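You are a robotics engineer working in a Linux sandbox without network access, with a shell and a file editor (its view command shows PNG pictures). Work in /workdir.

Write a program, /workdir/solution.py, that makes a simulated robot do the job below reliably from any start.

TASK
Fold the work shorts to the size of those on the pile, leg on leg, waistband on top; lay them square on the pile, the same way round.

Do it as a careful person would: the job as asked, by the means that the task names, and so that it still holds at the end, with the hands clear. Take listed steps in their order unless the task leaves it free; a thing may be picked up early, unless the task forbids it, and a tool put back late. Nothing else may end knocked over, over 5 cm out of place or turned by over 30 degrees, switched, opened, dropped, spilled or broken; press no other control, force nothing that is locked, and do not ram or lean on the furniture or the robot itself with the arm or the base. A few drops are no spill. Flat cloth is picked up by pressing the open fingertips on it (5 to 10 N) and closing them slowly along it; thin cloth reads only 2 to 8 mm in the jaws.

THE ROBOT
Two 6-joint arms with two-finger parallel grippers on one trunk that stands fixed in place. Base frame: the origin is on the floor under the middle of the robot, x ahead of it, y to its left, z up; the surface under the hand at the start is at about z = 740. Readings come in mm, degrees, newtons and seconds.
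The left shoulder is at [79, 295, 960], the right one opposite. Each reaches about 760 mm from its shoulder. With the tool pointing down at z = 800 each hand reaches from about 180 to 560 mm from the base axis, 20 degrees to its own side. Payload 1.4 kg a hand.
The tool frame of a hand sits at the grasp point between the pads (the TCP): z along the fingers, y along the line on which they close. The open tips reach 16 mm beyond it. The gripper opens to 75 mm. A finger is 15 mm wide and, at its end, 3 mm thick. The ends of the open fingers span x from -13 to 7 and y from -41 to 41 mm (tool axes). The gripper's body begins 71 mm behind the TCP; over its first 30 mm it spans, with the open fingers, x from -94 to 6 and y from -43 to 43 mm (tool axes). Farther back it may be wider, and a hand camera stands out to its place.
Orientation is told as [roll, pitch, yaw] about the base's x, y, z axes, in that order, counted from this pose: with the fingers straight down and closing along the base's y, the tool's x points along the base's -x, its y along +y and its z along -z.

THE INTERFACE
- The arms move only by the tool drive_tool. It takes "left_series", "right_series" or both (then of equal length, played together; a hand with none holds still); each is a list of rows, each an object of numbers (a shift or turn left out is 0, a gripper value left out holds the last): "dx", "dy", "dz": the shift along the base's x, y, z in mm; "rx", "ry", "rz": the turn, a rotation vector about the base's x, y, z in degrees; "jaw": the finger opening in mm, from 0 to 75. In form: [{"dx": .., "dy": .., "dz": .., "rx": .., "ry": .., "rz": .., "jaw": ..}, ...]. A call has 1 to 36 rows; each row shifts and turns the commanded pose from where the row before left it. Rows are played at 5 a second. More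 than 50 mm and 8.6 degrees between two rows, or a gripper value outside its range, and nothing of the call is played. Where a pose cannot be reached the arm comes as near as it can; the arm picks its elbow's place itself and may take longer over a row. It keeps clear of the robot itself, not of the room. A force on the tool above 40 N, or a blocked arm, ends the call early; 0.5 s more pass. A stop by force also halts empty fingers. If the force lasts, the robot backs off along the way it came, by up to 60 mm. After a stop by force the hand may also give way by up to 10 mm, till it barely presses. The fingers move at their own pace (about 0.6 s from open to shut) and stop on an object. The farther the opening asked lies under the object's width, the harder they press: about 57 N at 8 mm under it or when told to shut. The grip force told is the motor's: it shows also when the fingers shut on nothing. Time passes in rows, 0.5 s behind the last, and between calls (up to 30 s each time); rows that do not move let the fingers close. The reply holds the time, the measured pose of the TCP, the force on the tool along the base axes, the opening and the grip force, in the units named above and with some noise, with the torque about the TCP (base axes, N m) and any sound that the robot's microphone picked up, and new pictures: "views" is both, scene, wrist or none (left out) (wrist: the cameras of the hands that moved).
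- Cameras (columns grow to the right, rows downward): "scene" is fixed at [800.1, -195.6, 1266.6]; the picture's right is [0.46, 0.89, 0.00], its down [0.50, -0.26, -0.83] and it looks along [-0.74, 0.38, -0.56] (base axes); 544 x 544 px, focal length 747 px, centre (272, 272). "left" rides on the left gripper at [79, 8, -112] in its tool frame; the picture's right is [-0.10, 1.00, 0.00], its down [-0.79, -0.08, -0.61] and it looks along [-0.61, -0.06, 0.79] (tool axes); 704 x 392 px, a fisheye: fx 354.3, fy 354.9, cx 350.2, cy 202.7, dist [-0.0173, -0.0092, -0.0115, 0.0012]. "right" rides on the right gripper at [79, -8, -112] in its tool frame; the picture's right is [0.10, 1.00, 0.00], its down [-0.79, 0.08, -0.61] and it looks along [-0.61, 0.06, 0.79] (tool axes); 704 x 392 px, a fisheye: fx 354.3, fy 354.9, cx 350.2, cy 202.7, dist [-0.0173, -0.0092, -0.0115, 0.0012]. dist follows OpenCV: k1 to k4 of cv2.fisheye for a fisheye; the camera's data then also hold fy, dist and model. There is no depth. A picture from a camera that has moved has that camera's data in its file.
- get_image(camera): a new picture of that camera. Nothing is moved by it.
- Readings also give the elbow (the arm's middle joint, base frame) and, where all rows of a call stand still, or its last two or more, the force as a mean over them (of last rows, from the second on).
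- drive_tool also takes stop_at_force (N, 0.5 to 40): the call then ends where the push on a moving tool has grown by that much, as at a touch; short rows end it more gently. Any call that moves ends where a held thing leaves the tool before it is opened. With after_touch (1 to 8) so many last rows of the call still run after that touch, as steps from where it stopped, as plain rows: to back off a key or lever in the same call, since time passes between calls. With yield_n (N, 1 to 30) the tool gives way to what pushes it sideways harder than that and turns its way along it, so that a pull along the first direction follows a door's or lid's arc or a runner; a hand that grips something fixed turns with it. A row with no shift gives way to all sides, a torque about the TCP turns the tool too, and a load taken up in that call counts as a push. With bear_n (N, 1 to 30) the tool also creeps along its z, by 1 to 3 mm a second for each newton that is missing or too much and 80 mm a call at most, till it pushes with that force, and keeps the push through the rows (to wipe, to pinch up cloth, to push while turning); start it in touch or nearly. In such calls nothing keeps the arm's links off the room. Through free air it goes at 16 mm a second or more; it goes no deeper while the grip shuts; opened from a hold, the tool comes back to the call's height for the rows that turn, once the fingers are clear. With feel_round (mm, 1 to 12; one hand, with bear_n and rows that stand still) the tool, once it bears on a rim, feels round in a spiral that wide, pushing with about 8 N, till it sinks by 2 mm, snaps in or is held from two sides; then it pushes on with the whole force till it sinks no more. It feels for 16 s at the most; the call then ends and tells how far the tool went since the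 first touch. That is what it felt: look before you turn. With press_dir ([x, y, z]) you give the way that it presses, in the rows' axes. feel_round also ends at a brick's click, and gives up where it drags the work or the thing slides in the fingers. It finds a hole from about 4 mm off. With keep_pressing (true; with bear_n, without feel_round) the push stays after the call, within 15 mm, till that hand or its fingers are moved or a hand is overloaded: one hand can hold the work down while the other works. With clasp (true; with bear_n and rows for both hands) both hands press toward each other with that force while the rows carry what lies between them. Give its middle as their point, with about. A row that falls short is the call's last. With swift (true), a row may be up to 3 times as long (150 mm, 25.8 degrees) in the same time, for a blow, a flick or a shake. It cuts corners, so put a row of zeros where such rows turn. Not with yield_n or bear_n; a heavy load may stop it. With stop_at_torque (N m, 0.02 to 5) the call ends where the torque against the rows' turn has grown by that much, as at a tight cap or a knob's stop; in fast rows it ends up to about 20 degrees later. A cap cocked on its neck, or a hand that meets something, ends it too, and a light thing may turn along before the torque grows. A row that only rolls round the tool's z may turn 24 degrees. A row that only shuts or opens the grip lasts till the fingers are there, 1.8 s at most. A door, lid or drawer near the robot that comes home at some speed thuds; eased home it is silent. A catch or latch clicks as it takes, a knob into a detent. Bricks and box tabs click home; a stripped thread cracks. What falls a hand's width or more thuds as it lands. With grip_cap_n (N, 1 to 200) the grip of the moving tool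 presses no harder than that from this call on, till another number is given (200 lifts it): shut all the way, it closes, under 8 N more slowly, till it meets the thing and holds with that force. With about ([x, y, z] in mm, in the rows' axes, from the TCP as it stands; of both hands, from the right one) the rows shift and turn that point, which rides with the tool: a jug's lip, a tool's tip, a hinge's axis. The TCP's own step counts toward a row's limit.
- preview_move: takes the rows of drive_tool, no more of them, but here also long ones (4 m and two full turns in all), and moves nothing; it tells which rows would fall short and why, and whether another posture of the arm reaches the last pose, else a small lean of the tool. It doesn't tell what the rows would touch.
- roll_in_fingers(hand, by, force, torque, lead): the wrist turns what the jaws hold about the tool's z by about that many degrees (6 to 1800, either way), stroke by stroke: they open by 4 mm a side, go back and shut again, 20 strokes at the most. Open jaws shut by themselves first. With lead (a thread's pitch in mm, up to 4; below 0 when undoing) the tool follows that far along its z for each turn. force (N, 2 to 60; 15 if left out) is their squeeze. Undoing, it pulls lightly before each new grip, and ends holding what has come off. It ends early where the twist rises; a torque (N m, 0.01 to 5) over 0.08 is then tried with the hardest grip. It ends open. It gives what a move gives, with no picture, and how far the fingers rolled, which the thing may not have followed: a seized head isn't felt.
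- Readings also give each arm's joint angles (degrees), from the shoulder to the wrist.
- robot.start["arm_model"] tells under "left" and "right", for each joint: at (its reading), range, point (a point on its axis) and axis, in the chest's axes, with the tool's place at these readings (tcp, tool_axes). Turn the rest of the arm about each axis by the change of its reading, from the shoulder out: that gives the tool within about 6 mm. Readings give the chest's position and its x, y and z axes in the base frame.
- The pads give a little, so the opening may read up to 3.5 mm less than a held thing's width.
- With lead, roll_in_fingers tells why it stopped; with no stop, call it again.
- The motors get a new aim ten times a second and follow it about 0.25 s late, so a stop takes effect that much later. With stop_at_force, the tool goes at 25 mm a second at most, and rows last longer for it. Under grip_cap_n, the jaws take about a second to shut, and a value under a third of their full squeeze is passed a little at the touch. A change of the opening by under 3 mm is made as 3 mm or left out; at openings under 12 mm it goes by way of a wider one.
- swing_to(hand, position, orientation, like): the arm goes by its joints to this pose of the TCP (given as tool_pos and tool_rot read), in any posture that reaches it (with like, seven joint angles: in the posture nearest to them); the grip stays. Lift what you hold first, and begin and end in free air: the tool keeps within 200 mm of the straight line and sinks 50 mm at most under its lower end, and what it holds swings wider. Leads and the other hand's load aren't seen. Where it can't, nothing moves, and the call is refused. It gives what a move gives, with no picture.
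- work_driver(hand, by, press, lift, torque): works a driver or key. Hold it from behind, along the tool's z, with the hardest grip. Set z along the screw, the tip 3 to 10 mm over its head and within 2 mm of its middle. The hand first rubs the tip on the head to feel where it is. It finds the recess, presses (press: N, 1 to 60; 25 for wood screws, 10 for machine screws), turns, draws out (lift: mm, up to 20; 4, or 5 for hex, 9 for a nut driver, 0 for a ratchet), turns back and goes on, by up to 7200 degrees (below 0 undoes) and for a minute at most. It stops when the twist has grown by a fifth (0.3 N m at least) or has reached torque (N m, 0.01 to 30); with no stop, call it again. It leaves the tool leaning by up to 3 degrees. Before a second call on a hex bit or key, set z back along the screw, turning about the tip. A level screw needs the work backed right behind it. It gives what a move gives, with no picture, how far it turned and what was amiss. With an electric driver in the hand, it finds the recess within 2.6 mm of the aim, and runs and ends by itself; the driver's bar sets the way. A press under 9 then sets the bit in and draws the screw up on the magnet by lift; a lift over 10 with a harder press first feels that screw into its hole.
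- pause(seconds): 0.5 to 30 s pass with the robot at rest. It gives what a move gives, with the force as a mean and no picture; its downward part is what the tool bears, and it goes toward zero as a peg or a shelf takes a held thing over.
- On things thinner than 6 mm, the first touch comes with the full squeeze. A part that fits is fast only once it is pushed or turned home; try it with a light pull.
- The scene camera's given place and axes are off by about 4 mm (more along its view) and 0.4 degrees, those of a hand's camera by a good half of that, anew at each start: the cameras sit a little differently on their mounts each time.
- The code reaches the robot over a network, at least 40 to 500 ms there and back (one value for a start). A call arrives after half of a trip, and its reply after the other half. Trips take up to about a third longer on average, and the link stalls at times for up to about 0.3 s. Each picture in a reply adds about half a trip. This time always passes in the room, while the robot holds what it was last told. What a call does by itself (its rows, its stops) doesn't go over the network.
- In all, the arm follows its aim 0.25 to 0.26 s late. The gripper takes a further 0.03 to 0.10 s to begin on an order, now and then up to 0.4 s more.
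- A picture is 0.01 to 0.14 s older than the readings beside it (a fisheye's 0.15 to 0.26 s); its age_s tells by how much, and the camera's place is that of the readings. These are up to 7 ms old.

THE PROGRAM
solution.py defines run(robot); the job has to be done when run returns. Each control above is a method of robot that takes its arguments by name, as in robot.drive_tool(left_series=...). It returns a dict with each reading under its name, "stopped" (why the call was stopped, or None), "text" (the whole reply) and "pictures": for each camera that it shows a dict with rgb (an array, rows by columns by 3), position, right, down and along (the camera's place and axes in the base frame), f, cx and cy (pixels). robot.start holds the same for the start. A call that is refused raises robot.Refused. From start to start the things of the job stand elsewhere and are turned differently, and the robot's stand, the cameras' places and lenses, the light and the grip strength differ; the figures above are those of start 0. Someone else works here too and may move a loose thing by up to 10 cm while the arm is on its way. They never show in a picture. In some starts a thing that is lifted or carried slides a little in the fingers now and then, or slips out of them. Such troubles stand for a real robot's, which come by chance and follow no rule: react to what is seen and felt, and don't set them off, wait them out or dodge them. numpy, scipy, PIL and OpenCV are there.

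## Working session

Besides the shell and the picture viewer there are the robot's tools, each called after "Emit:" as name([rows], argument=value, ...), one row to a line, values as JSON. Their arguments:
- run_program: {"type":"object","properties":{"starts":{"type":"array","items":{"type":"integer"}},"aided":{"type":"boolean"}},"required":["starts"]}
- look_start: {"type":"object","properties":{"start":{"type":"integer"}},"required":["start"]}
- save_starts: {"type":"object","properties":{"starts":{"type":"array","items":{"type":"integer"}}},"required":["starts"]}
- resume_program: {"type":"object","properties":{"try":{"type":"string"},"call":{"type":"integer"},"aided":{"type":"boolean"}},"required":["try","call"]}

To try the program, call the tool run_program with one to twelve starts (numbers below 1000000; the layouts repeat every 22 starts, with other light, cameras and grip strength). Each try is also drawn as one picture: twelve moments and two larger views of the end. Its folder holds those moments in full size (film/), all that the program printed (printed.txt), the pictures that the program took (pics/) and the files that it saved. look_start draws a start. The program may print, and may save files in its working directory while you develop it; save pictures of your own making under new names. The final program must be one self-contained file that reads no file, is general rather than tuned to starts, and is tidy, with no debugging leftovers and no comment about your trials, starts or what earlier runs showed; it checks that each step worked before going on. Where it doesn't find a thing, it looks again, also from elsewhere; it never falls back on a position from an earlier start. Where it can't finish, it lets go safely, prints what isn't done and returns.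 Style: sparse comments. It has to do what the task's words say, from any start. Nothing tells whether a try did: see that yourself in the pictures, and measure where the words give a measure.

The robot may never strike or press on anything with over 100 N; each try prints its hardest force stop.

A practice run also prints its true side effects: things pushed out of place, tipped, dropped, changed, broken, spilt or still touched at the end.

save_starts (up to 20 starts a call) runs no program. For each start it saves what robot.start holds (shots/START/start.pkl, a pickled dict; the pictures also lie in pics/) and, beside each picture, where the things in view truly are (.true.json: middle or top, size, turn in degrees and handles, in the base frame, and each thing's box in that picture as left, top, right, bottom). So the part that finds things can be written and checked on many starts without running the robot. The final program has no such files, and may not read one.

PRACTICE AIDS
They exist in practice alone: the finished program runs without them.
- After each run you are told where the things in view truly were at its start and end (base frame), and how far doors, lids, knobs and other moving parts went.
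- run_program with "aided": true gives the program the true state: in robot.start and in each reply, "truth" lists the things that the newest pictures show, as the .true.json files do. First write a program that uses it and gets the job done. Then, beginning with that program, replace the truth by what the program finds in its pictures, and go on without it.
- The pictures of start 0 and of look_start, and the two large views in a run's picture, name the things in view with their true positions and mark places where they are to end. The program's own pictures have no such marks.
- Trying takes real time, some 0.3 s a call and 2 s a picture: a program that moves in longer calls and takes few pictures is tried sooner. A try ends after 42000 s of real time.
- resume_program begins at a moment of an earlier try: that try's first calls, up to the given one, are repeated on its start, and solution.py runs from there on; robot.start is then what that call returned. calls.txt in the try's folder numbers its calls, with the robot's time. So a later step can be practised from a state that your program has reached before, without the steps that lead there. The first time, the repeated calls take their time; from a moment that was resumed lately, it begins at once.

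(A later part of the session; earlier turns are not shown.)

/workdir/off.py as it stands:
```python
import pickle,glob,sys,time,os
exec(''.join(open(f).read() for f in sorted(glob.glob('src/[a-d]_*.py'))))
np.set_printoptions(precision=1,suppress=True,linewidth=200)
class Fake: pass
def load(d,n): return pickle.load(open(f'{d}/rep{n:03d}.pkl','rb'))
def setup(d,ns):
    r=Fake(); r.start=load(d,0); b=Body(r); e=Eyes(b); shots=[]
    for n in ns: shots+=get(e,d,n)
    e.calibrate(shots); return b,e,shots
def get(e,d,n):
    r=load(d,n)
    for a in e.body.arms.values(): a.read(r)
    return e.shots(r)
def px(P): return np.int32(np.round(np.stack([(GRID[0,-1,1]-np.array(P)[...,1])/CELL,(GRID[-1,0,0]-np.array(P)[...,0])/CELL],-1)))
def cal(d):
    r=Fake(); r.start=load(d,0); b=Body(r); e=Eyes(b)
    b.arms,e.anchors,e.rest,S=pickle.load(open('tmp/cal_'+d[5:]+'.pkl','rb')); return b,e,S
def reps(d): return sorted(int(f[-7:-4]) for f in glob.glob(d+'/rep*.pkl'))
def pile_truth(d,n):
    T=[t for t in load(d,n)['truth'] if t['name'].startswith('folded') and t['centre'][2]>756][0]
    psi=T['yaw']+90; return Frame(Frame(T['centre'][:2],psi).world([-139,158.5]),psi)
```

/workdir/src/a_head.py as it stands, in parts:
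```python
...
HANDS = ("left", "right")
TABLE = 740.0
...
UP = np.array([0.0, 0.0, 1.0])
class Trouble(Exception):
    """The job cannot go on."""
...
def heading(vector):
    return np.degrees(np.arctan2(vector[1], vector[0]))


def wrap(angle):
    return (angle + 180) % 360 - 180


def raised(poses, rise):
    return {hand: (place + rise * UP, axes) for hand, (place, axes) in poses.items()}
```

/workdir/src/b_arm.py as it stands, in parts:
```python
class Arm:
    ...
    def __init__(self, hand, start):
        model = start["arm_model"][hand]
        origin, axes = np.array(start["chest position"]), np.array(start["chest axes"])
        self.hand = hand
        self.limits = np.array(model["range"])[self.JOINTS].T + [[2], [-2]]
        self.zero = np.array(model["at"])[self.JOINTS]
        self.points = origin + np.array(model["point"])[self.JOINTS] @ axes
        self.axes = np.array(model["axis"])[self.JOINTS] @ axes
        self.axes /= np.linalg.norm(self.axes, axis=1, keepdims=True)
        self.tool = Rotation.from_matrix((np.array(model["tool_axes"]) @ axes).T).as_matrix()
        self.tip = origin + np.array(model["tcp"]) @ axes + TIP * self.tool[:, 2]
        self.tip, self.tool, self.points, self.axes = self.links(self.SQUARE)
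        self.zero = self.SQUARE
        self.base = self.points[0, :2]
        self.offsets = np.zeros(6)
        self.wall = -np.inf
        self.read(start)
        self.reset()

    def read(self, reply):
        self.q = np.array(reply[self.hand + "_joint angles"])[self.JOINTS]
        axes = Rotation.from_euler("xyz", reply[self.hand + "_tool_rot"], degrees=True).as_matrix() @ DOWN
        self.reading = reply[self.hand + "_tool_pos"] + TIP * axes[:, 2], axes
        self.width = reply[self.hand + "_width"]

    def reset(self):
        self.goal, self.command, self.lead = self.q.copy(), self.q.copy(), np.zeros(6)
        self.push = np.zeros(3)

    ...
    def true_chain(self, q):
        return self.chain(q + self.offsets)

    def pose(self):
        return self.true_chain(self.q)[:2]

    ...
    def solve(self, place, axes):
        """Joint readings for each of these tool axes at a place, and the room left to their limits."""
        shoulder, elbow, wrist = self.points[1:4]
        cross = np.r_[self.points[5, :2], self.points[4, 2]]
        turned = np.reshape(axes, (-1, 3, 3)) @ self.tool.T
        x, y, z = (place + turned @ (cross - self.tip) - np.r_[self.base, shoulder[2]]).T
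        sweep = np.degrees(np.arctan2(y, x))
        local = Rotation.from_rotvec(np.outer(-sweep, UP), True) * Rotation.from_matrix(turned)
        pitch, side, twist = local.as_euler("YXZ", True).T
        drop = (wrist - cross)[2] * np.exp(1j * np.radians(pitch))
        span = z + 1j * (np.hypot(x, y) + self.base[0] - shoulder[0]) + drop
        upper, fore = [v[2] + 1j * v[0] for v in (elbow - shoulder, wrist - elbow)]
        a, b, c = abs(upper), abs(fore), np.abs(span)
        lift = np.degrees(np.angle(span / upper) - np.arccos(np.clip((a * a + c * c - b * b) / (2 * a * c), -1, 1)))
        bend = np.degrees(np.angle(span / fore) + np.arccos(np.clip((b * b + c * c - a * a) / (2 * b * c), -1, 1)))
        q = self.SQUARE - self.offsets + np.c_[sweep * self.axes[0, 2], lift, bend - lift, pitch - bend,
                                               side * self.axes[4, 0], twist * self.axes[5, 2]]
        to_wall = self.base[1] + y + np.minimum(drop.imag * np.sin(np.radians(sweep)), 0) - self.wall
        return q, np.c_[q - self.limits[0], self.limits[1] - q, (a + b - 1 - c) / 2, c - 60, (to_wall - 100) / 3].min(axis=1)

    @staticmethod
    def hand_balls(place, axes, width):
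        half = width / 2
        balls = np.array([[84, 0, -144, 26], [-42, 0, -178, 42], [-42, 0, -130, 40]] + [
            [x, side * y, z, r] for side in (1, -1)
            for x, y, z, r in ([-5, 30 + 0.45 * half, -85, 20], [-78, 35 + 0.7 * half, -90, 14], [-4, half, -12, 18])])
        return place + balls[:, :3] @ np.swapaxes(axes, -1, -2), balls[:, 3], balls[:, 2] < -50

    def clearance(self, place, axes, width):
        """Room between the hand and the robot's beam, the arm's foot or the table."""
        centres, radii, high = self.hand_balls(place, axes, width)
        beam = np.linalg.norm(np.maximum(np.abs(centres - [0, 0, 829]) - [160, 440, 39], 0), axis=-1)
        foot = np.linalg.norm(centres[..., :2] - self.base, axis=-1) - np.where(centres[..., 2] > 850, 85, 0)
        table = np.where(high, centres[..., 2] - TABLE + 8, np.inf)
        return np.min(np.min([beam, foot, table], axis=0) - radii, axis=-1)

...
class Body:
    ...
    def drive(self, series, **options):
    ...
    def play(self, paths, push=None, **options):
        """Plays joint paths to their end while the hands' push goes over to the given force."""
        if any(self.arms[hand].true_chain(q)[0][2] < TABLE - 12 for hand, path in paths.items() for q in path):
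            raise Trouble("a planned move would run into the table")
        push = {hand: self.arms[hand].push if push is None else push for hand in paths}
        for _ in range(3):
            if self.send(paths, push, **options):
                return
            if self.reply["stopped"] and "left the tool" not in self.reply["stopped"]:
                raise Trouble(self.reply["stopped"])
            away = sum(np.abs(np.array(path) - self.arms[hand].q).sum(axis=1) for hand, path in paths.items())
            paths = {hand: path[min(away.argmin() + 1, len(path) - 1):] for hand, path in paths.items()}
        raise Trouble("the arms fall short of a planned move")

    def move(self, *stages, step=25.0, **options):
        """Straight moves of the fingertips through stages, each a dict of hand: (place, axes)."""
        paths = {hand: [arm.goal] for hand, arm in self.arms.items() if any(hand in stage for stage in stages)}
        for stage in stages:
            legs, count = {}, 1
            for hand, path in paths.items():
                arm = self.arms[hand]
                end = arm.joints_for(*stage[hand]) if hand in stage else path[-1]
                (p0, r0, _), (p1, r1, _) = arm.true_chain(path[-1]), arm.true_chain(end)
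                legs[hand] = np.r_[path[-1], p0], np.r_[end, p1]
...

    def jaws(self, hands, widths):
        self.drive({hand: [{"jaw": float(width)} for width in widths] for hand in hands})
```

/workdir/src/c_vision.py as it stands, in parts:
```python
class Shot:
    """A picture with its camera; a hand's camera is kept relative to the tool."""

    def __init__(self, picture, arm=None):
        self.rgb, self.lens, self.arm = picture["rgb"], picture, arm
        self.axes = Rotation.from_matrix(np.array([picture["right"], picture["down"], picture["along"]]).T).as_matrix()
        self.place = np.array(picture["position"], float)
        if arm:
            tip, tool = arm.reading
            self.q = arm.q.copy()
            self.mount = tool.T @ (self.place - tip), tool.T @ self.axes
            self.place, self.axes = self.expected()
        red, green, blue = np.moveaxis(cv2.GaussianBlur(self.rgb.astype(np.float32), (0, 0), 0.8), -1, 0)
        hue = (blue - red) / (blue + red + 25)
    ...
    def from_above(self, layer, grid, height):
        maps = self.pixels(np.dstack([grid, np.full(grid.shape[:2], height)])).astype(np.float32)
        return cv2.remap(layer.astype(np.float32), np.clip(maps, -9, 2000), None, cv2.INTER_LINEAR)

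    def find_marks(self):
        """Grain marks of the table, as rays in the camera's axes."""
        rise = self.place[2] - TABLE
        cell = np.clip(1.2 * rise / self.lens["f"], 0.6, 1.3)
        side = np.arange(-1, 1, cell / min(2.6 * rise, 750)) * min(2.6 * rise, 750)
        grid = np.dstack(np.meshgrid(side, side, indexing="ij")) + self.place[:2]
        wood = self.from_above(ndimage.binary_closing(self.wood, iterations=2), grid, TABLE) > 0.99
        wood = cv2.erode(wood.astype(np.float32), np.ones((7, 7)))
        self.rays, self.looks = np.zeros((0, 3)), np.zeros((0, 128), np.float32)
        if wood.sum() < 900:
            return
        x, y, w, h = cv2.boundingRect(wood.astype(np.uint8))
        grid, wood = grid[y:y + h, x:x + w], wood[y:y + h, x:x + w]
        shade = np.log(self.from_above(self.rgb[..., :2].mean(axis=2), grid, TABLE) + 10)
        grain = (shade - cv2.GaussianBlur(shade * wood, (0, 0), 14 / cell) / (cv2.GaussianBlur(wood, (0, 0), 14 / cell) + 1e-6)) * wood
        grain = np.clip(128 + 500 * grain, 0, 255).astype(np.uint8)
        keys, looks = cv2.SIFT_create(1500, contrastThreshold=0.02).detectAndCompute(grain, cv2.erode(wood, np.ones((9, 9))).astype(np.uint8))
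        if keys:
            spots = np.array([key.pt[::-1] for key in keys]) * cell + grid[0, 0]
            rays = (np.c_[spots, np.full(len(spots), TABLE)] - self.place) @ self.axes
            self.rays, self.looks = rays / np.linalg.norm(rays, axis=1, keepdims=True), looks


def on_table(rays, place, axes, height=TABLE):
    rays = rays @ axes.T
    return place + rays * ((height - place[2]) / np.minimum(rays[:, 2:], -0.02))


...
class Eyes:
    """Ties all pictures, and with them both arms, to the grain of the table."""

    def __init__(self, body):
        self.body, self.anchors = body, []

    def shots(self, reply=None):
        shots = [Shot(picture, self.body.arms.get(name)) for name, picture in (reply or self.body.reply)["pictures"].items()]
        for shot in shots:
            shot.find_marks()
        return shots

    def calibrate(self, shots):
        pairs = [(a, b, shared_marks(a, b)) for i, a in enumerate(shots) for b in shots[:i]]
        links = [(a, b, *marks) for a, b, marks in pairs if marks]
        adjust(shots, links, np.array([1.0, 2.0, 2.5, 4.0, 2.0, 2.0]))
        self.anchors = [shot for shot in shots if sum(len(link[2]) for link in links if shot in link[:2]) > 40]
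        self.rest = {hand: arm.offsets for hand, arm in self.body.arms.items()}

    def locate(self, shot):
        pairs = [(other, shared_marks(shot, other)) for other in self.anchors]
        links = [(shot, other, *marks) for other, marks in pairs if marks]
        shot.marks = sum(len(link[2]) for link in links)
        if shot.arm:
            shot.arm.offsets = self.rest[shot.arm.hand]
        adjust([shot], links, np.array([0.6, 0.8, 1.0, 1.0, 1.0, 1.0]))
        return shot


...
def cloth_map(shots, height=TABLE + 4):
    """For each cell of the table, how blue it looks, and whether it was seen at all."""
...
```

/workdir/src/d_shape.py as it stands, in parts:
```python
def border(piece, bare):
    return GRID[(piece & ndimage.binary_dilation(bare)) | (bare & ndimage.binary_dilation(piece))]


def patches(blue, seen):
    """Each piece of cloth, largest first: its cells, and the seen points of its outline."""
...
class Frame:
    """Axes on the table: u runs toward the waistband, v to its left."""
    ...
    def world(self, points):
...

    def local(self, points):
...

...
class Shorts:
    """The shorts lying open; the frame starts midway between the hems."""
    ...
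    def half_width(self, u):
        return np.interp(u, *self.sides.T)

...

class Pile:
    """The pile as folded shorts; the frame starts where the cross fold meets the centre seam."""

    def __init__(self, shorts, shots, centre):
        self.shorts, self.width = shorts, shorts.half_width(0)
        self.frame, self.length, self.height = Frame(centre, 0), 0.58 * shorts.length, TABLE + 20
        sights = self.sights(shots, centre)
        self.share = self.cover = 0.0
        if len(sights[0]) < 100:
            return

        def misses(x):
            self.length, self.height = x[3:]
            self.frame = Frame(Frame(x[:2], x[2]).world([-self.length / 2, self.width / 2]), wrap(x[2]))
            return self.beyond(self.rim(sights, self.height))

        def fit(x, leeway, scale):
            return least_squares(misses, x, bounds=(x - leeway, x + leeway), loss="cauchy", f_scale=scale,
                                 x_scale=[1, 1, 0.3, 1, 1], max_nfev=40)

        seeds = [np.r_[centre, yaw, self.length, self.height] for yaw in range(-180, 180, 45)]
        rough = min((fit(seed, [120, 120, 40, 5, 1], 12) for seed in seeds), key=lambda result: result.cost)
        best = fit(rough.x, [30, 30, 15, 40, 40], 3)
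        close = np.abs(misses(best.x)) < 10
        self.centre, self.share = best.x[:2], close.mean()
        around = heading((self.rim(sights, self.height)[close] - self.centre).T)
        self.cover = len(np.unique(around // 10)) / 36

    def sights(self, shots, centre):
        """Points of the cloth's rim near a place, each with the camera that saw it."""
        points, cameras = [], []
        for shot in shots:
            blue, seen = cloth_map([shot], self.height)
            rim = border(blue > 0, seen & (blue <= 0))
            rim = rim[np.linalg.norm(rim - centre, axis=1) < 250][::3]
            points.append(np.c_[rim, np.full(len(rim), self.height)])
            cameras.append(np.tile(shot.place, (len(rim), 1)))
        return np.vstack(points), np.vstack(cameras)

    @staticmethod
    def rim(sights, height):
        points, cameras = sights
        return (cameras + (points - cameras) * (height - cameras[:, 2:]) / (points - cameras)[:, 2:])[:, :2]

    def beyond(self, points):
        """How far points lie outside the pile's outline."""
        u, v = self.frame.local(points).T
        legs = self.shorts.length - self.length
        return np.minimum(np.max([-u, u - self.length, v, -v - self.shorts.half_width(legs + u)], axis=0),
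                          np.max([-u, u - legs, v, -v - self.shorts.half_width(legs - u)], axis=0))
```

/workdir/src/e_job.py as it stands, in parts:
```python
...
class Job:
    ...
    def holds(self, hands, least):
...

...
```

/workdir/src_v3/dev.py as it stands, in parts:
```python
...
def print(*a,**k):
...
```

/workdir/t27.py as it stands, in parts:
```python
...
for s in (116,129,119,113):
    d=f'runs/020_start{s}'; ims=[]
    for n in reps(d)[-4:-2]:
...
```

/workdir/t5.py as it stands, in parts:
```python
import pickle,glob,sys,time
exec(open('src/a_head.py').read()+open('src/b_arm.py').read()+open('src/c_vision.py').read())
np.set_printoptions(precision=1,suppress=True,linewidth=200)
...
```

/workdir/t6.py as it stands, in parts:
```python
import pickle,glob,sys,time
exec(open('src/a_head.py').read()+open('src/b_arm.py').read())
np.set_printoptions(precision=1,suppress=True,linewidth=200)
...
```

View /workdir/tmp/a.png

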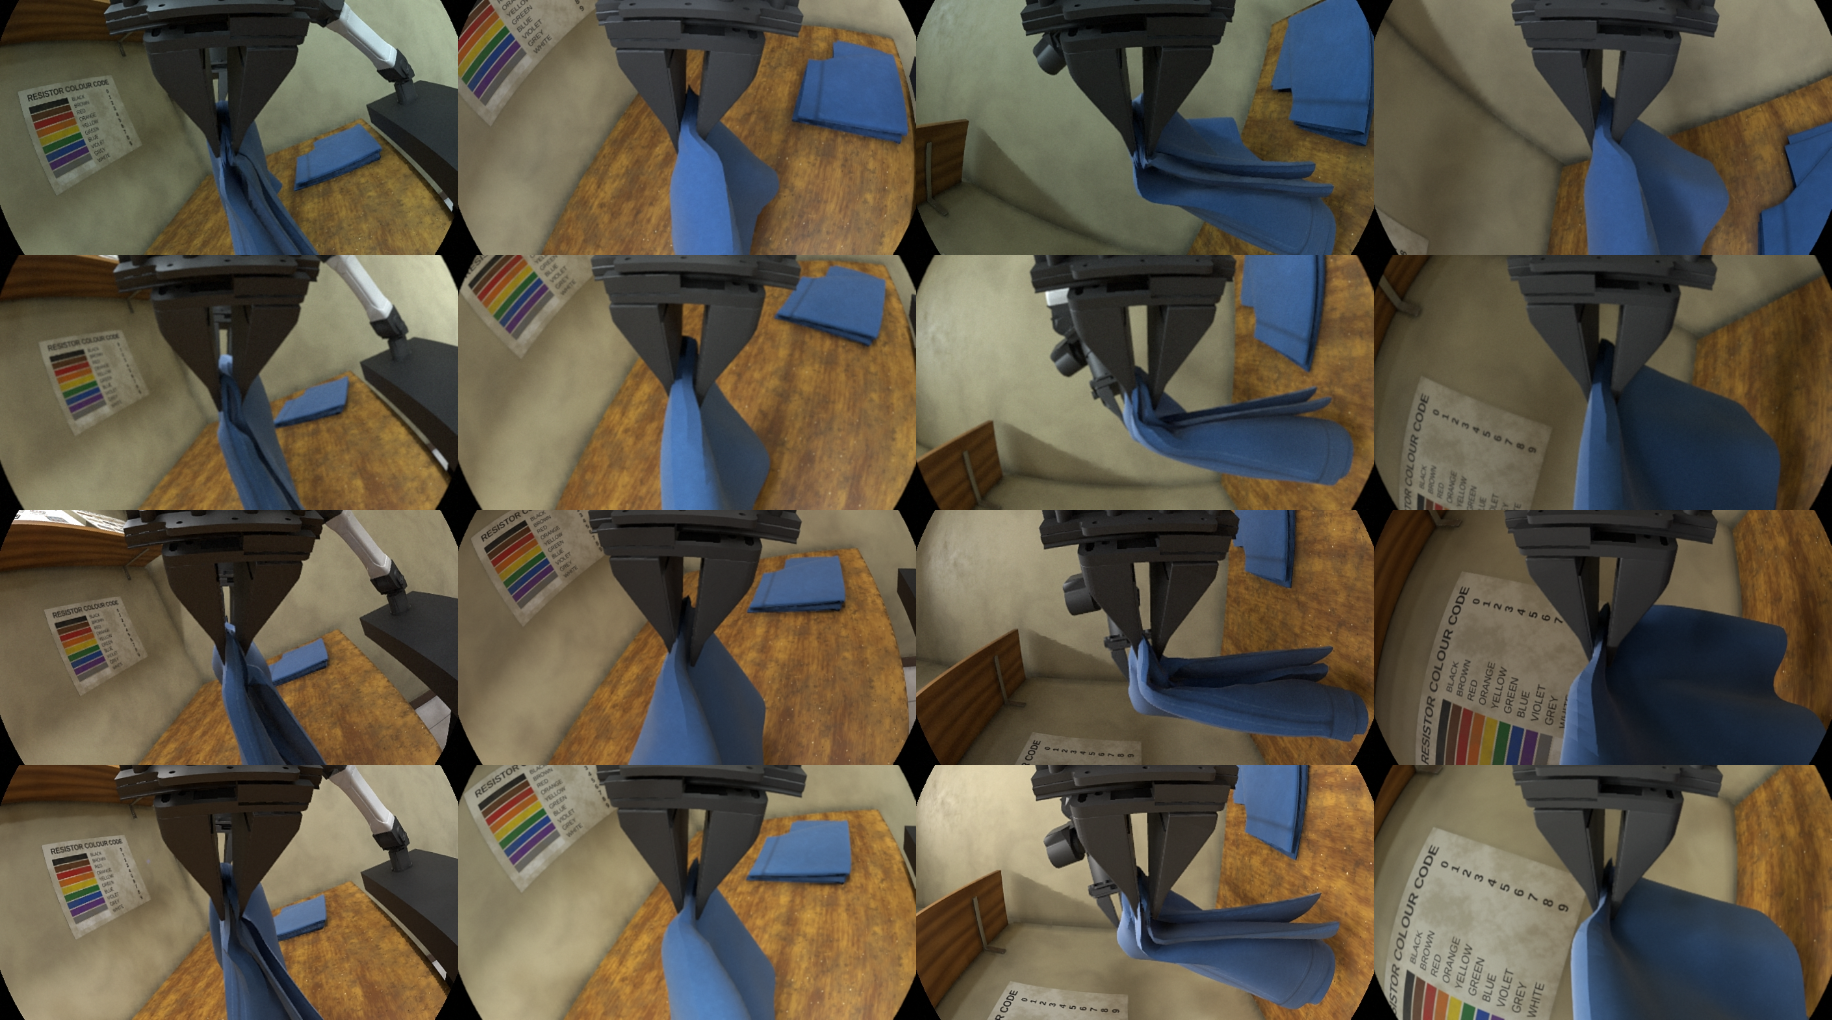

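```bash
cd /workdir && cp -r src src_v4 && python3 - <<'E'
import re
def sub(f,a,b,n=1):
    s=open(f).read(); assert s.count(a)>=1,(f,a); open(f,'w').write(s.replace(a,b) if n==0 else s.replace(a,b,n))
A,B,C,D='src/a_head.py','src/b_arm.py','src/c_vision.py','src/d_shape.py'
sub(A,'''def raised(poses, rise):''','''def from_beam(points):
    """Distance from the beam that carries the arms."""
    return np.linalg.norm(np.maximum(np.abs(points - [0, 0, 829]) - [160, 440, 39], 0), axis=-1)


def raised(poses, rise):''')
sub(B,'''        self.wall = -np.inf
''','''        self.wall, self.shut = -np.inf, False
''')
sub(B,'''    def reset(self):''','''    def holds(self, least=1.0):
        return self.shut and self.width > least

    def reset(self):''')
s=open(B).read()
i=s.index('        a, b, c = abs(upper)'); j=s.index('    @staticmethod\n    def hand_balls')
s=s[:i]+'''        a, b, c = abs(upper), abs(fore), np.abs(span)
        lift = np.angle(span / upper) - np.arccos(np.clip((a * a + c * c - b * b) / (2 * a * c), -1, 1))
        bend = np.angle(span / fore) + np.arccos(np.clip((b * b + c * c - a * a) / (2 * b * c), -1, 1))
        turns = np.c_[-sweep, lift, bend - lift, pitch - bend, side, twist] - np.radians(self.offsets)
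        q = self.SQUARE + np.degrees(turns)
        span = upper * np.exp(1j * turns[:, 1]) + fore * np.exp(1j * (turns[:, 1] + turns[:, 2]))
        out = (span.imag + shoulder[0] - self.base[0]) * np.exp(-1j * turns[:, 0])
        to_beam = from_beam(np.c_[out.real, out.imag, span.real] + np.r_[self.base, shoulder[2]])
        to_wall = self.base[1] + y + np.minimum(drop.imag * np.sin(sweep), 0) - self.wall
        room = np.c_[q - self.limits[0], self.limits[1] - q, (a + b - 1 - c) / 2, c - 60,
                     (to_beam - 56) / 2, (to_wall - 100) / 3]
        return q, room.min(axis=1)

'''+s[j:]
s=s.replace("sweep = np.degrees(np.arctan2(y, x))","sweep = np.arctan2(y, x)").replace("Rotation.from_rotvec(np.outer(-sweep, UP), True)","Rotation.from_rotvec(np.outer(-sweep, UP))").replace('local.as_euler("YXZ", True)','local.as_euler("YXZ")').replace("np.exp(1j * np.radians(pitch))","np.exp(1j * pitch)")
s=s.replace("""        beam = np.linalg.norm(np.maximum(np.abs(centres - [0, 0, 829]) - [160, 440, 39], 0), axis=-1)
""","").replace("np.min([beam, foot, table], axis=0)","np.min([from_beam(centres), foot, table], axis=0)")
i=s.index('    def jaws(self')
s=s[:i]+'''    def jaws(self, hands, widths):
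        for hand in hands:
            self.arms[hand].shut = widths[-1] == 0
        for _ in range(3):
            if self.drive({hand: [{"jaw": float(width)} for width in widths] for hand in hands}):
                return
            widths = widths[-1:]

    def let_go(self):
        """Sets down what the hands hold, opens them and lifts them clear."""
        holding = [arm for arm in self.arms.values() if arm.holds()]
        if holding:
            balls = [arm.balls(arm.q + arm.offsets, arm.width) for arm in holding]
            drop = max(min((centres[:, 2] - radii).min() for centres, radii in balls) - TABLE - 40, 0)
            self.drive({arm.hand: [{"dz": -float(drop) / 15}] * 15 for arm in holding}, stop_at_force=25)
        self.jaws(HANDS, [40])
        low = [hand for hand, arm in self.arms.items() if arm.pose()[0][2] < TABLE + 150]
        if low:
            self.drive({hand: [{"dz": 20}] * 6 for hand in low})


'''
s=s.replace('''            paths = {hand: path[min(away.argmin() + 1, len(path) - 1):] for hand, path in paths.items()}
        raise Trouble("the arms fall short of a planned move")
''','''            paths = {hand: path[min(away.argmin() + 1, len(path) - 1):] for hand, path in paths.items()
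                     if not self.near_enough(hand, path[-1])}
            if not paths:
                return
        raise Trouble("the arms fall short of a planned move")

    def near_enough(self, hand, goal):
        """Whether an arm that can go no farther has all but arrived."""
        arm = self.arms[hand]
        stuck = f"{hand} hand out of reach" in self.reply["text"]
        return stuck and np.linalg.norm(arm.pose()[0] - arm.true_chain(goal)[0]) < 25
''')
open(B,'w').write(s)

s=open(C).read()
i=s.index('    def find_marks'); j=s.index('def on_table')
s=s[:i]+'''    def grain(self, wood, corner, cell):
        """The marks on one tile of the table: strength, place and look of each."""
        side = np.arange(-self.MARGIN, self.TILE + self.MARGIN) * cell
        grid = np.dstack(np.meshgrid(side, side, indexing="ij")) + corner
        if self.from_above(wood, grid[::8, ::8], TABLE).sum() < 20:
            return []
        wood = cv2.erode((self.from_above(wood, grid, TABLE) > 0.99).astype(np.float32), np.ones((7, 7)))
        shade = np.log(self.from_above(self.rgb[..., :2].mean(axis=2), grid, TABLE) + 10)
        total, weight = (cv2.GaussianBlur(layer, (0, 0), 14 / cell) for layer in (shade * wood, wood))
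        grain = np.clip(128 + 500 * (shade - total / (weight + 1e-6)) * wood, 0, 255).astype(np.uint8)
        inner = cv2.erode(wood, np.ones((9, 9))) * np.pad(np.ones((self.TILE, self.TILE)), self.MARGIN)
        keys, looks = cv2.SIFT_create(1000, contrastThreshold=0.02).detectAndCompute(grain, inner.astype(np.uint8))
        return [np.r_[key.response, np.array(key.pt[::-1]) * cell + grid[0, 0], TABLE, looks[i]]
                for i, key in enumerate(keys)]

    def find_marks(self):
        """Grain marks of the table, as rays in the camera's axes."""
        rise = self.place[2] - TABLE
        cell = np.clip(1.2 * rise / self.lens["f"], 0.6, 1.3)
        wood = ndimage.binary_closing(self.wood, iterations=2)
        corners = np.arange(-1.5, 1) * self.TILE * cell
        marks = np.reshape([mark for x in corners for y in corners
                            for mark in self.grain(wood, self.place[:2] + [x, y], cell)], (-1, 132))
        marks = marks[np.abs(marks[:, 1:3] - self.place[:2]).max(axis=1) < min(2.6 * rise, 750)]
        marks = marks[np.argsort(-marks[:, 0])[:1500]]
        rays = (marks[:, 1:4] - self.place) @ self.axes
        self.rays, self.looks = rays / np.linalg.norm(rays, axis=1, keepdims=True), marks[:, 4:].astype(np.float32)


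'''+s[j:]
s=s.replace('''relative to the tool."""

''','''relative to the tool."""

    TILE, MARGIN = 510, 50

''').replace('''        shot.marks = sum(len(link[2]) for link in links)
''','')
open(C,'w').write(s)

s=open(D).read()
i=s.index('class Pile:')
s=s[:i]+'''class Pile:
    """The pile as folded shorts; the frame starts where the cross fold meets the centre seam."""

    def __init__(self, shorts, shots, centre, earlier=None):
        self.shorts, self.width, self.centre = shorts, shorts.half_width(0), centre
        self.length, self.height = (earlier.length, earlier.height) if earlier else (0.58 * shorts.length, TABLE + 20)
        self.found = False
        centres = [cells.mean(axis=0) for cells, _ in patches(*cloth_map(shots, self.height))]
        if centres:
            self.centre = min(centres, key=lambda other: np.linalg.norm(other - centre))
            sights = self.sights(shots)
            self.found = len(sights[0]) > 100 and self.fit(sights, 1 if earlier else 40)

    def fit(self, sights, size_leeway):
        """Fits place, turn, length and height to the rim; tells whether it matches all round."""
        def misses(x):
            self.centre, (self.length, self.height) = x[:2].copy(), x[3:]
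            self.frame = Frame(Frame(x[:2], x[2]).world([-self.length / 2, self.width / 2]), wrap(x[2]))
            return self.beyond(self.rim(sights, self.height))

        def refined(x, leeway, scale):
            return least_squares(misses, x, bounds=(x - leeway, x + leeway), loss="cauchy", f_scale=scale,
                                 x_scale=[1, 1, 0.3, 1, 1], max_nfev=40)

        seeds = [np.r_[self.centre, yaw, self.length, self.height] for yaw in range(-180, 180, 45)]
        rough = min((refined(seed, [120, 120, 40, 1, 1], 12) for seed in seeds), key=lambda result: result.cost)
        close = np.abs(misses(refined(rough.x, [30, 30, 15, size_leeway, size_leeway], 3).x)) < 10
        around = heading((self.rim(sights, self.height)[close] - self.centre).T)
        self.share, self.cover = close.mean(), len(np.unique(around // 10)) / 36
        return self.share > 0.75 and self.cover > 0.8

    def sights(self, shots):
        """Points of the cloth's rim near the pile, each with the camera that saw it."""
        points, cameras = [], []
        for shot in shots:
            blue, seen = cloth_map([shot], self.height)
            rim = border(blue > 0, seen & (blue <= 0))
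            rim = rim[np.linalg.norm(rim - self.centre, axis=1) < 250][::3]
            points.append(np.c_[rim, np.full(len(rim), self.height)])
            cameras.append(np.tile(shot.place, (len(rim), 1)))
        return np.vstack(points), np.vstack(cameras)

'''+s[s.index('    @staticmethod\n    def rim'):]
open(D,'w').write(s)
E
cat > t28.py <<'E'
import resource
exec(open('off.py').read())
for s in sys.argv[1:]:
    d=f'runs/020_start{s}'; t=time.time()
    b,e,S=setup(d,range(4)); t1=time.time()-t
    cells,rim=patches(*cloth_map(S))[0]; sh=Shorts(cells,rim)
    R=reps(d); two=[n for n in R if n>30 and 'left' not in load(d,n)['pictures']]
    P=[e.locate(x) for n in two[-4:-2] for x in get(e,d,n) if x.arm]
    p=Pile(sh,P,patches(*cloth_map(S))[1][0].mean(axis=0))
    c=[e.locate(x) for x in get(e,d,R[-4]) if x.arm and x.arm.hand=='right']
    q=Pile(sh,c,p.centre+[70,70],p)
    E=[e.locate(x) for n in two[-2:] for x in get(e,d,n) if x.arm]
    print(s,round(t1,1),len(e.anchors),sh.frame.origin,'pile',p.centre,round(p.frame.yaw,1),round(p.length),round(p.height),round(p.share,2),'again',q.centre-p.centre,round(q.frame.yaw-p.frame.yaw,1),round(q.share,2),round(q.cover,2),resource.getrusage(resource.RUSAGE_SELF).ru_maxrss//1024)
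    pickle.dump((sh,p,P,c,E),open(f'tmp/end_{s}.pkl','wb'))
E
python3 t28.py 110 111 113 115 116 117 119 127 129 130; grep -hE "^PILE" runs/020_*/out.txt; for d in runs/020_*; do grep -m1 OPEN $d/out.txt | cut -c1-30; done
```

```text
110 6.6 10 [201.3  80. ] pile [ 338.7 -441.3] -11.1 273 760 1.0 again [ 2.  11.2] 0.6 0.91 0.97 268
111 6.8 10 [240. -72.] pile [ 464.5 -588.7] 8.0 274 760 0.98 again [-3. 15.] 1.0 0.94 0.67 300
113 6.8 10 [187.9 -19.9] pile [ 441.7 -535.6] -6.7 273 762 0.93 again [ 0.6 17.3] 0.1 0.89 0.97 302
115 6.6 10 [182.1 -25. ] pile [ 363.7 -532.1] 12.9 276 761 0.99 again [-2.4 13.3] 0.3 0.87 0.94 303
116 6.4 10 [187.   85.1] pile [ 317.7 -423.9] -1.6 278 763 0.99 again [ 4.1 12. ] 0.2 0.94 1.0 305
117 6.7 10 [181.9 -18.1] pile [ 429.6 -521.9] -6.5 274 761 0.93 again [ 1.  15.1] 0.4 0.9 0.97 305
119 6.7 10 [234.  -72.1] pile [ 432.7 -599.5] -4.5 275 761 0.99 again [ 0.3 18. ] 0.7 0.89 0.94 305
127 6.5 10 [247.7  29. ] pile [ 413.1 -496.8] -3.8 270 763 0.97 again [ 1.  17.8] 0.3 0.9 0.97 306
129 5.9 10 [196.5 -19.8] pile [ 363.9 -544. ] -16.9 275 764 0.99 again [ 4.5 16. ] 0.3 0.91 0.92 306
130 6.1 10 [179.5 -24. ] pile [ 398.8 -559.2] -2.9 275 761 0.99 again [ 0.2 16.2] 0.5 0.89 0.97 306
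PILE [ 338.9 -441.5] -11.1 L 273 h 760 1.0 0.97 ([331.0, -448.0, 764.0], -9.0)
PILE [ 465.4 -588.3] 8.1 L 275 h 760 0.97 1.0 ([464.0, -594.0, 764.0], 9.0)
PILE [ 465.7 -588.7] 8.1 L 275 h 760 0.98 1.0 ([464.0, -594.0, 764.0], 9.0)
PILE [ 441.5 -535.4] -6.7 L 274 h 761 0.94 1.0 ([446.0, -542.0, 764.0], -5.0)
PILE [ 364.9 -529.6] 13.0 L 274 h 763 0.99 1.0 ([372.0, -531.0, 764.0], 14.0)
PILE [ 364.8 -529.6] 13.0 L 274 h 762 0.99 1.0 ([372.0, -531.0, 764.0], 14.0)
PILE [ 317.4 -423.9] -1.4 L 278 h 763 1.0 0.94 ([320.0, -429.0, 764.0], 0.0)
PILE [ 430.1 -522.2] -6.5 L 274 h 761 0.93 1.0 ([433.0, -532.0, 764.0], -6.0)
PILE [ 433.1 -599.4] -4.4 L 275 h 761 0.99 0.94 ([437.0, -601.0, 764.0], -3.0)
PILE [ 426.2 -522.6] 0.4 L 273 h 760 0.99 1.0 ([426.0, -531.0, 764.0], 2.0)
PILE [ 414.5 -498.7] -3.7 L 271 h 762 0.96 0.97 ([410.0, -508.0, 764.0], -3.0)
PILE [ 363.5 -544.5] -16.9 L 275 h 766 0.99 1.0 ([350.0, -551.0, 764.0], -16.0)
PILE [ 399.5 -558.3] -2.9 L 275 h 761 0.99 1.0 ([405.0, -562.0, 764.0], -2.0)
OPEN [201.6  79. ] -0.5 len 47
OPEN [240. -72.] 0.0 len 478 c
OPEN [186.8 -19.8] -0.2 len 47
OPEN [184. -24.] -0.0 len 478 
OPEN [187.2  84.9] -0.2 len 48
OPEN [182.  -18.8] 0.6 len 478
OPEN [234. -72.] -0.0 len 480 
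OPEN [191.6 -20.1] 0.2 len 478
OPEN [192.3 -18.1] -0.2 len 47
OPEN [247.9  29.2] -0.4 len 47
OPEN [196.6 -19.9] 0.6 len 481
OPEN [179.8 -23.3] 0.2 len 480
```

```bash
cd /workdir && python3 - <<'E'
D='src/d_shape.py'
s=open(D).read()
s=s.replace('''            return self.beyond(self.rim(sights, self.height))
''','''            return np.minimum(*(self.beyond(self.rim(sights, height)) for height in (TABLE + 4, self.height)))
''')
s=s.rstrip('\n')+'''

    def overhang(self, shots):
        """How far cloth on top of the pile reaches beyond its near, far, left and right edges."""
        points = self.frame.local(self.rim(self.sights(shots), self.height + 20))
        if len(points) < 100:
            return None
        (near, right), (far, left) = np.percentile(points, [2, 98], axis=0)
        return np.array([-near, far - self.length, left, -right - self.width])


'''
open(D,'w').write(s)
E
cat > t29.py <<'E'
exec(open('off.py').read())
for s in sys.argv[1:]:
    d=f'runs/020_start{s}'
    sh,p0,P,c,E=pickle.load(open(f'tmp/end_{s}.pkl','rb'))
    p=Pile(sh,P,p0.centre); q=Pile(sh,c,p.centre+[70,70],p)
    print(s,'pile',p.centre-p0.centre,round(p.frame.yaw-p0.frame.yaw,1),round(p.length),round(p.height),round(p.share,2),'again',q.centre-p.centre,round(q.frame.yaw-p.frame.yaw,1),round(q.share,2),round(q.cover,2),'over',p.overhang(E),[p.overhang([x]) for x in E])
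    print('     ',[l for l in open(d+'/out.txt') if l.startswith('REL')][-1][:140])
E
python3 t29.py 110 111 113 115 116 117 119 127 129 130
```

```text
110 pile [0. 0.] 0.0 273 760 1.0 again [ 0.1 -3. ] 0.3 0.98 1.0 over [ 0.3  3.8 20.  -1.4] [array([  0.3,  -7. ,  20.5, -20.5]), array([  0.1,   7. , -83.4,   6.1])]
      REL [[197, -311], [170, -326], [278, -163], [263, -161], [255, 20]] 806.0 C [[5, -281], [197, -311], [255, 21], [26, 4]] [331.0, -448.0, 764
111 pile [ 0.1 -0.4] -0.0 274 760 0.98 again [-3.6 -3.5] 0.3 0.96 0.67 over [ 19.4  -7.3  15.7 -12. ] [array([ 19.7,  -6.5,  16.4, -32.8]), array([ 19.2, -10.1, -35.1, -10.7])]
      REL [[202, -292], [179, -305], [248, -174], [248, -165], [242, 18]] 799.0 C [[-10, 6], [-19, -271], [202, -292], [242, 18]] [464.0, -594.0, 
113 pile [-0.  0.] -0.0 273 762 0.93 again [ 0.1 -3. ] -0.2 0.97 1.0 over [ -1.    8.5  11.9 -11.4] [array([ -1.2,   4.3,  13.3, -14.8]), array([ -1. ,  13.7, -85.4, -10.2])]
      REL [[218, -297], [199, -306], [282, -180], [280, -166], [272, 10]] 804.0 C [[9, -275], [218, -297], [272, 10], [29, -3]] [446.0, -542.0, 76
115 pile [0. 0.] 0.0 276 761 0.99 again [ 2.4 -0.6] -2.0 0.94 1.0 over [ 7.4 -3.3 11.3 -1.4] [array([   7. ,   -2.4,   12.2, -101.5]), array([  7.5, -10.3, -64.1,   1. ])]
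      REL [[209, -304], [185, -321], [246, -175], [246, -169], [237, 8]] 810.0 C [[14, -7], [-7, -265], [217, -297], [237, 9]] [372.0, -532.0, 764
116 pile [-0.  0.] -0.0 278 763 0.99 again [ 2.5 -2.2] -0.0 0.98 1.0 over [10.7 -2.2  1.4 -2.9] [array([ 11.4,  -5.8,   1.8, -64.3]), array([ 10. ,  -0.4, -77. ,  -1. ])]
      REL [[212, -298], [183, -306], [275, -192], [273, -170], [269, -1]] 805.0 C [[10, -13], [3, -287], [212, -298], [269, -1]] [316.0, -431.0, 7
117 pile [-0. -0.] -0.0 274 761 0.93 again [ 0.7 -3. ] 0.1 0.97 1.0 over [ 0.6  9.   5.3 -0.9] [array([  0.3,  10.5,   5.6, -20.5]), array([   1.1,    8.3, -115.9,    4.1])]
      REL [[211, -297], [184, -322], [278, -193], [276, -170], [283, -6]] 806.0 C [[1, -269], [184, -322], [284, -4], [35, 3]] [433.0, -532.0, 764
119 pile [-0. -0.] -0.0 275 761 0.99 again [ 0.2 -4.3] 0.3 0.96 1.0 over [-1.  12.9 18.8  0.7] [array([-0.6, 12.1, 19.8, -0.4]), array([ -1.6,  13.9, -80.7,   1. ])]
      REL [[222, -316], [205, -306], [280, -159], [286, -164], [260, 14]] 807.0 C [[20, -11], [15, -277], [222, -316], [259, 21]] [437.0, -601.0, 
127 pile [-0.  0.] -0.0 270 763 0.97 again [ 0.7 -2.6] 0.1 0.93 1.0 over [ 3.2 -5.  26.4 -7. ] [array([  2.1,  -9.6,  27. , -31.1]), array([  4. ,  -0.6, -65.7,  -3.1])]
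      REL [[198, -304], [175, -316], [270, -154], [268, -148], [253, 32]] 805.0 C [[9, -269], [198, -304], [253, 32], [22, 15]] [410.0, -508.0, 76
129 pile [-0.  0.] -0.0 275 764 0.99 again [ 0.9 -2.5] -0.1 0.9 0.94 over [20.4 -3.7  1.   3.2] [array([ 20. ,  -3.8,   1.6, -10.9]), array([ 20.6,  -4.4, -86.7,   5.5])]
      REL [[173, -322], [153, -323], [263, -202], [260, -188], [271, -17]] 798.0 C [[-12, -285], [173, -322], [271, -17], [13, 1]] [350.0, -552.0,
130 pile [ 0.  -0.2] -0.0 275 761 0.99 again [ 0. -4.] 0.1 0.95 1.0 over [-1.3  8.   2.1  1.1] [array([ -1.2,  -2.6,   3.2, -10. ]), array([ -1.5,  11.1, -70.2,   2.7])]
      REL [[219, -309], [199, -323], [280, -188], [279, -173], [266, 4]] 816.0 C [[8, -288], [219, -309], [266, 4], [30, -18]] [405.0, -563.0, 764
```

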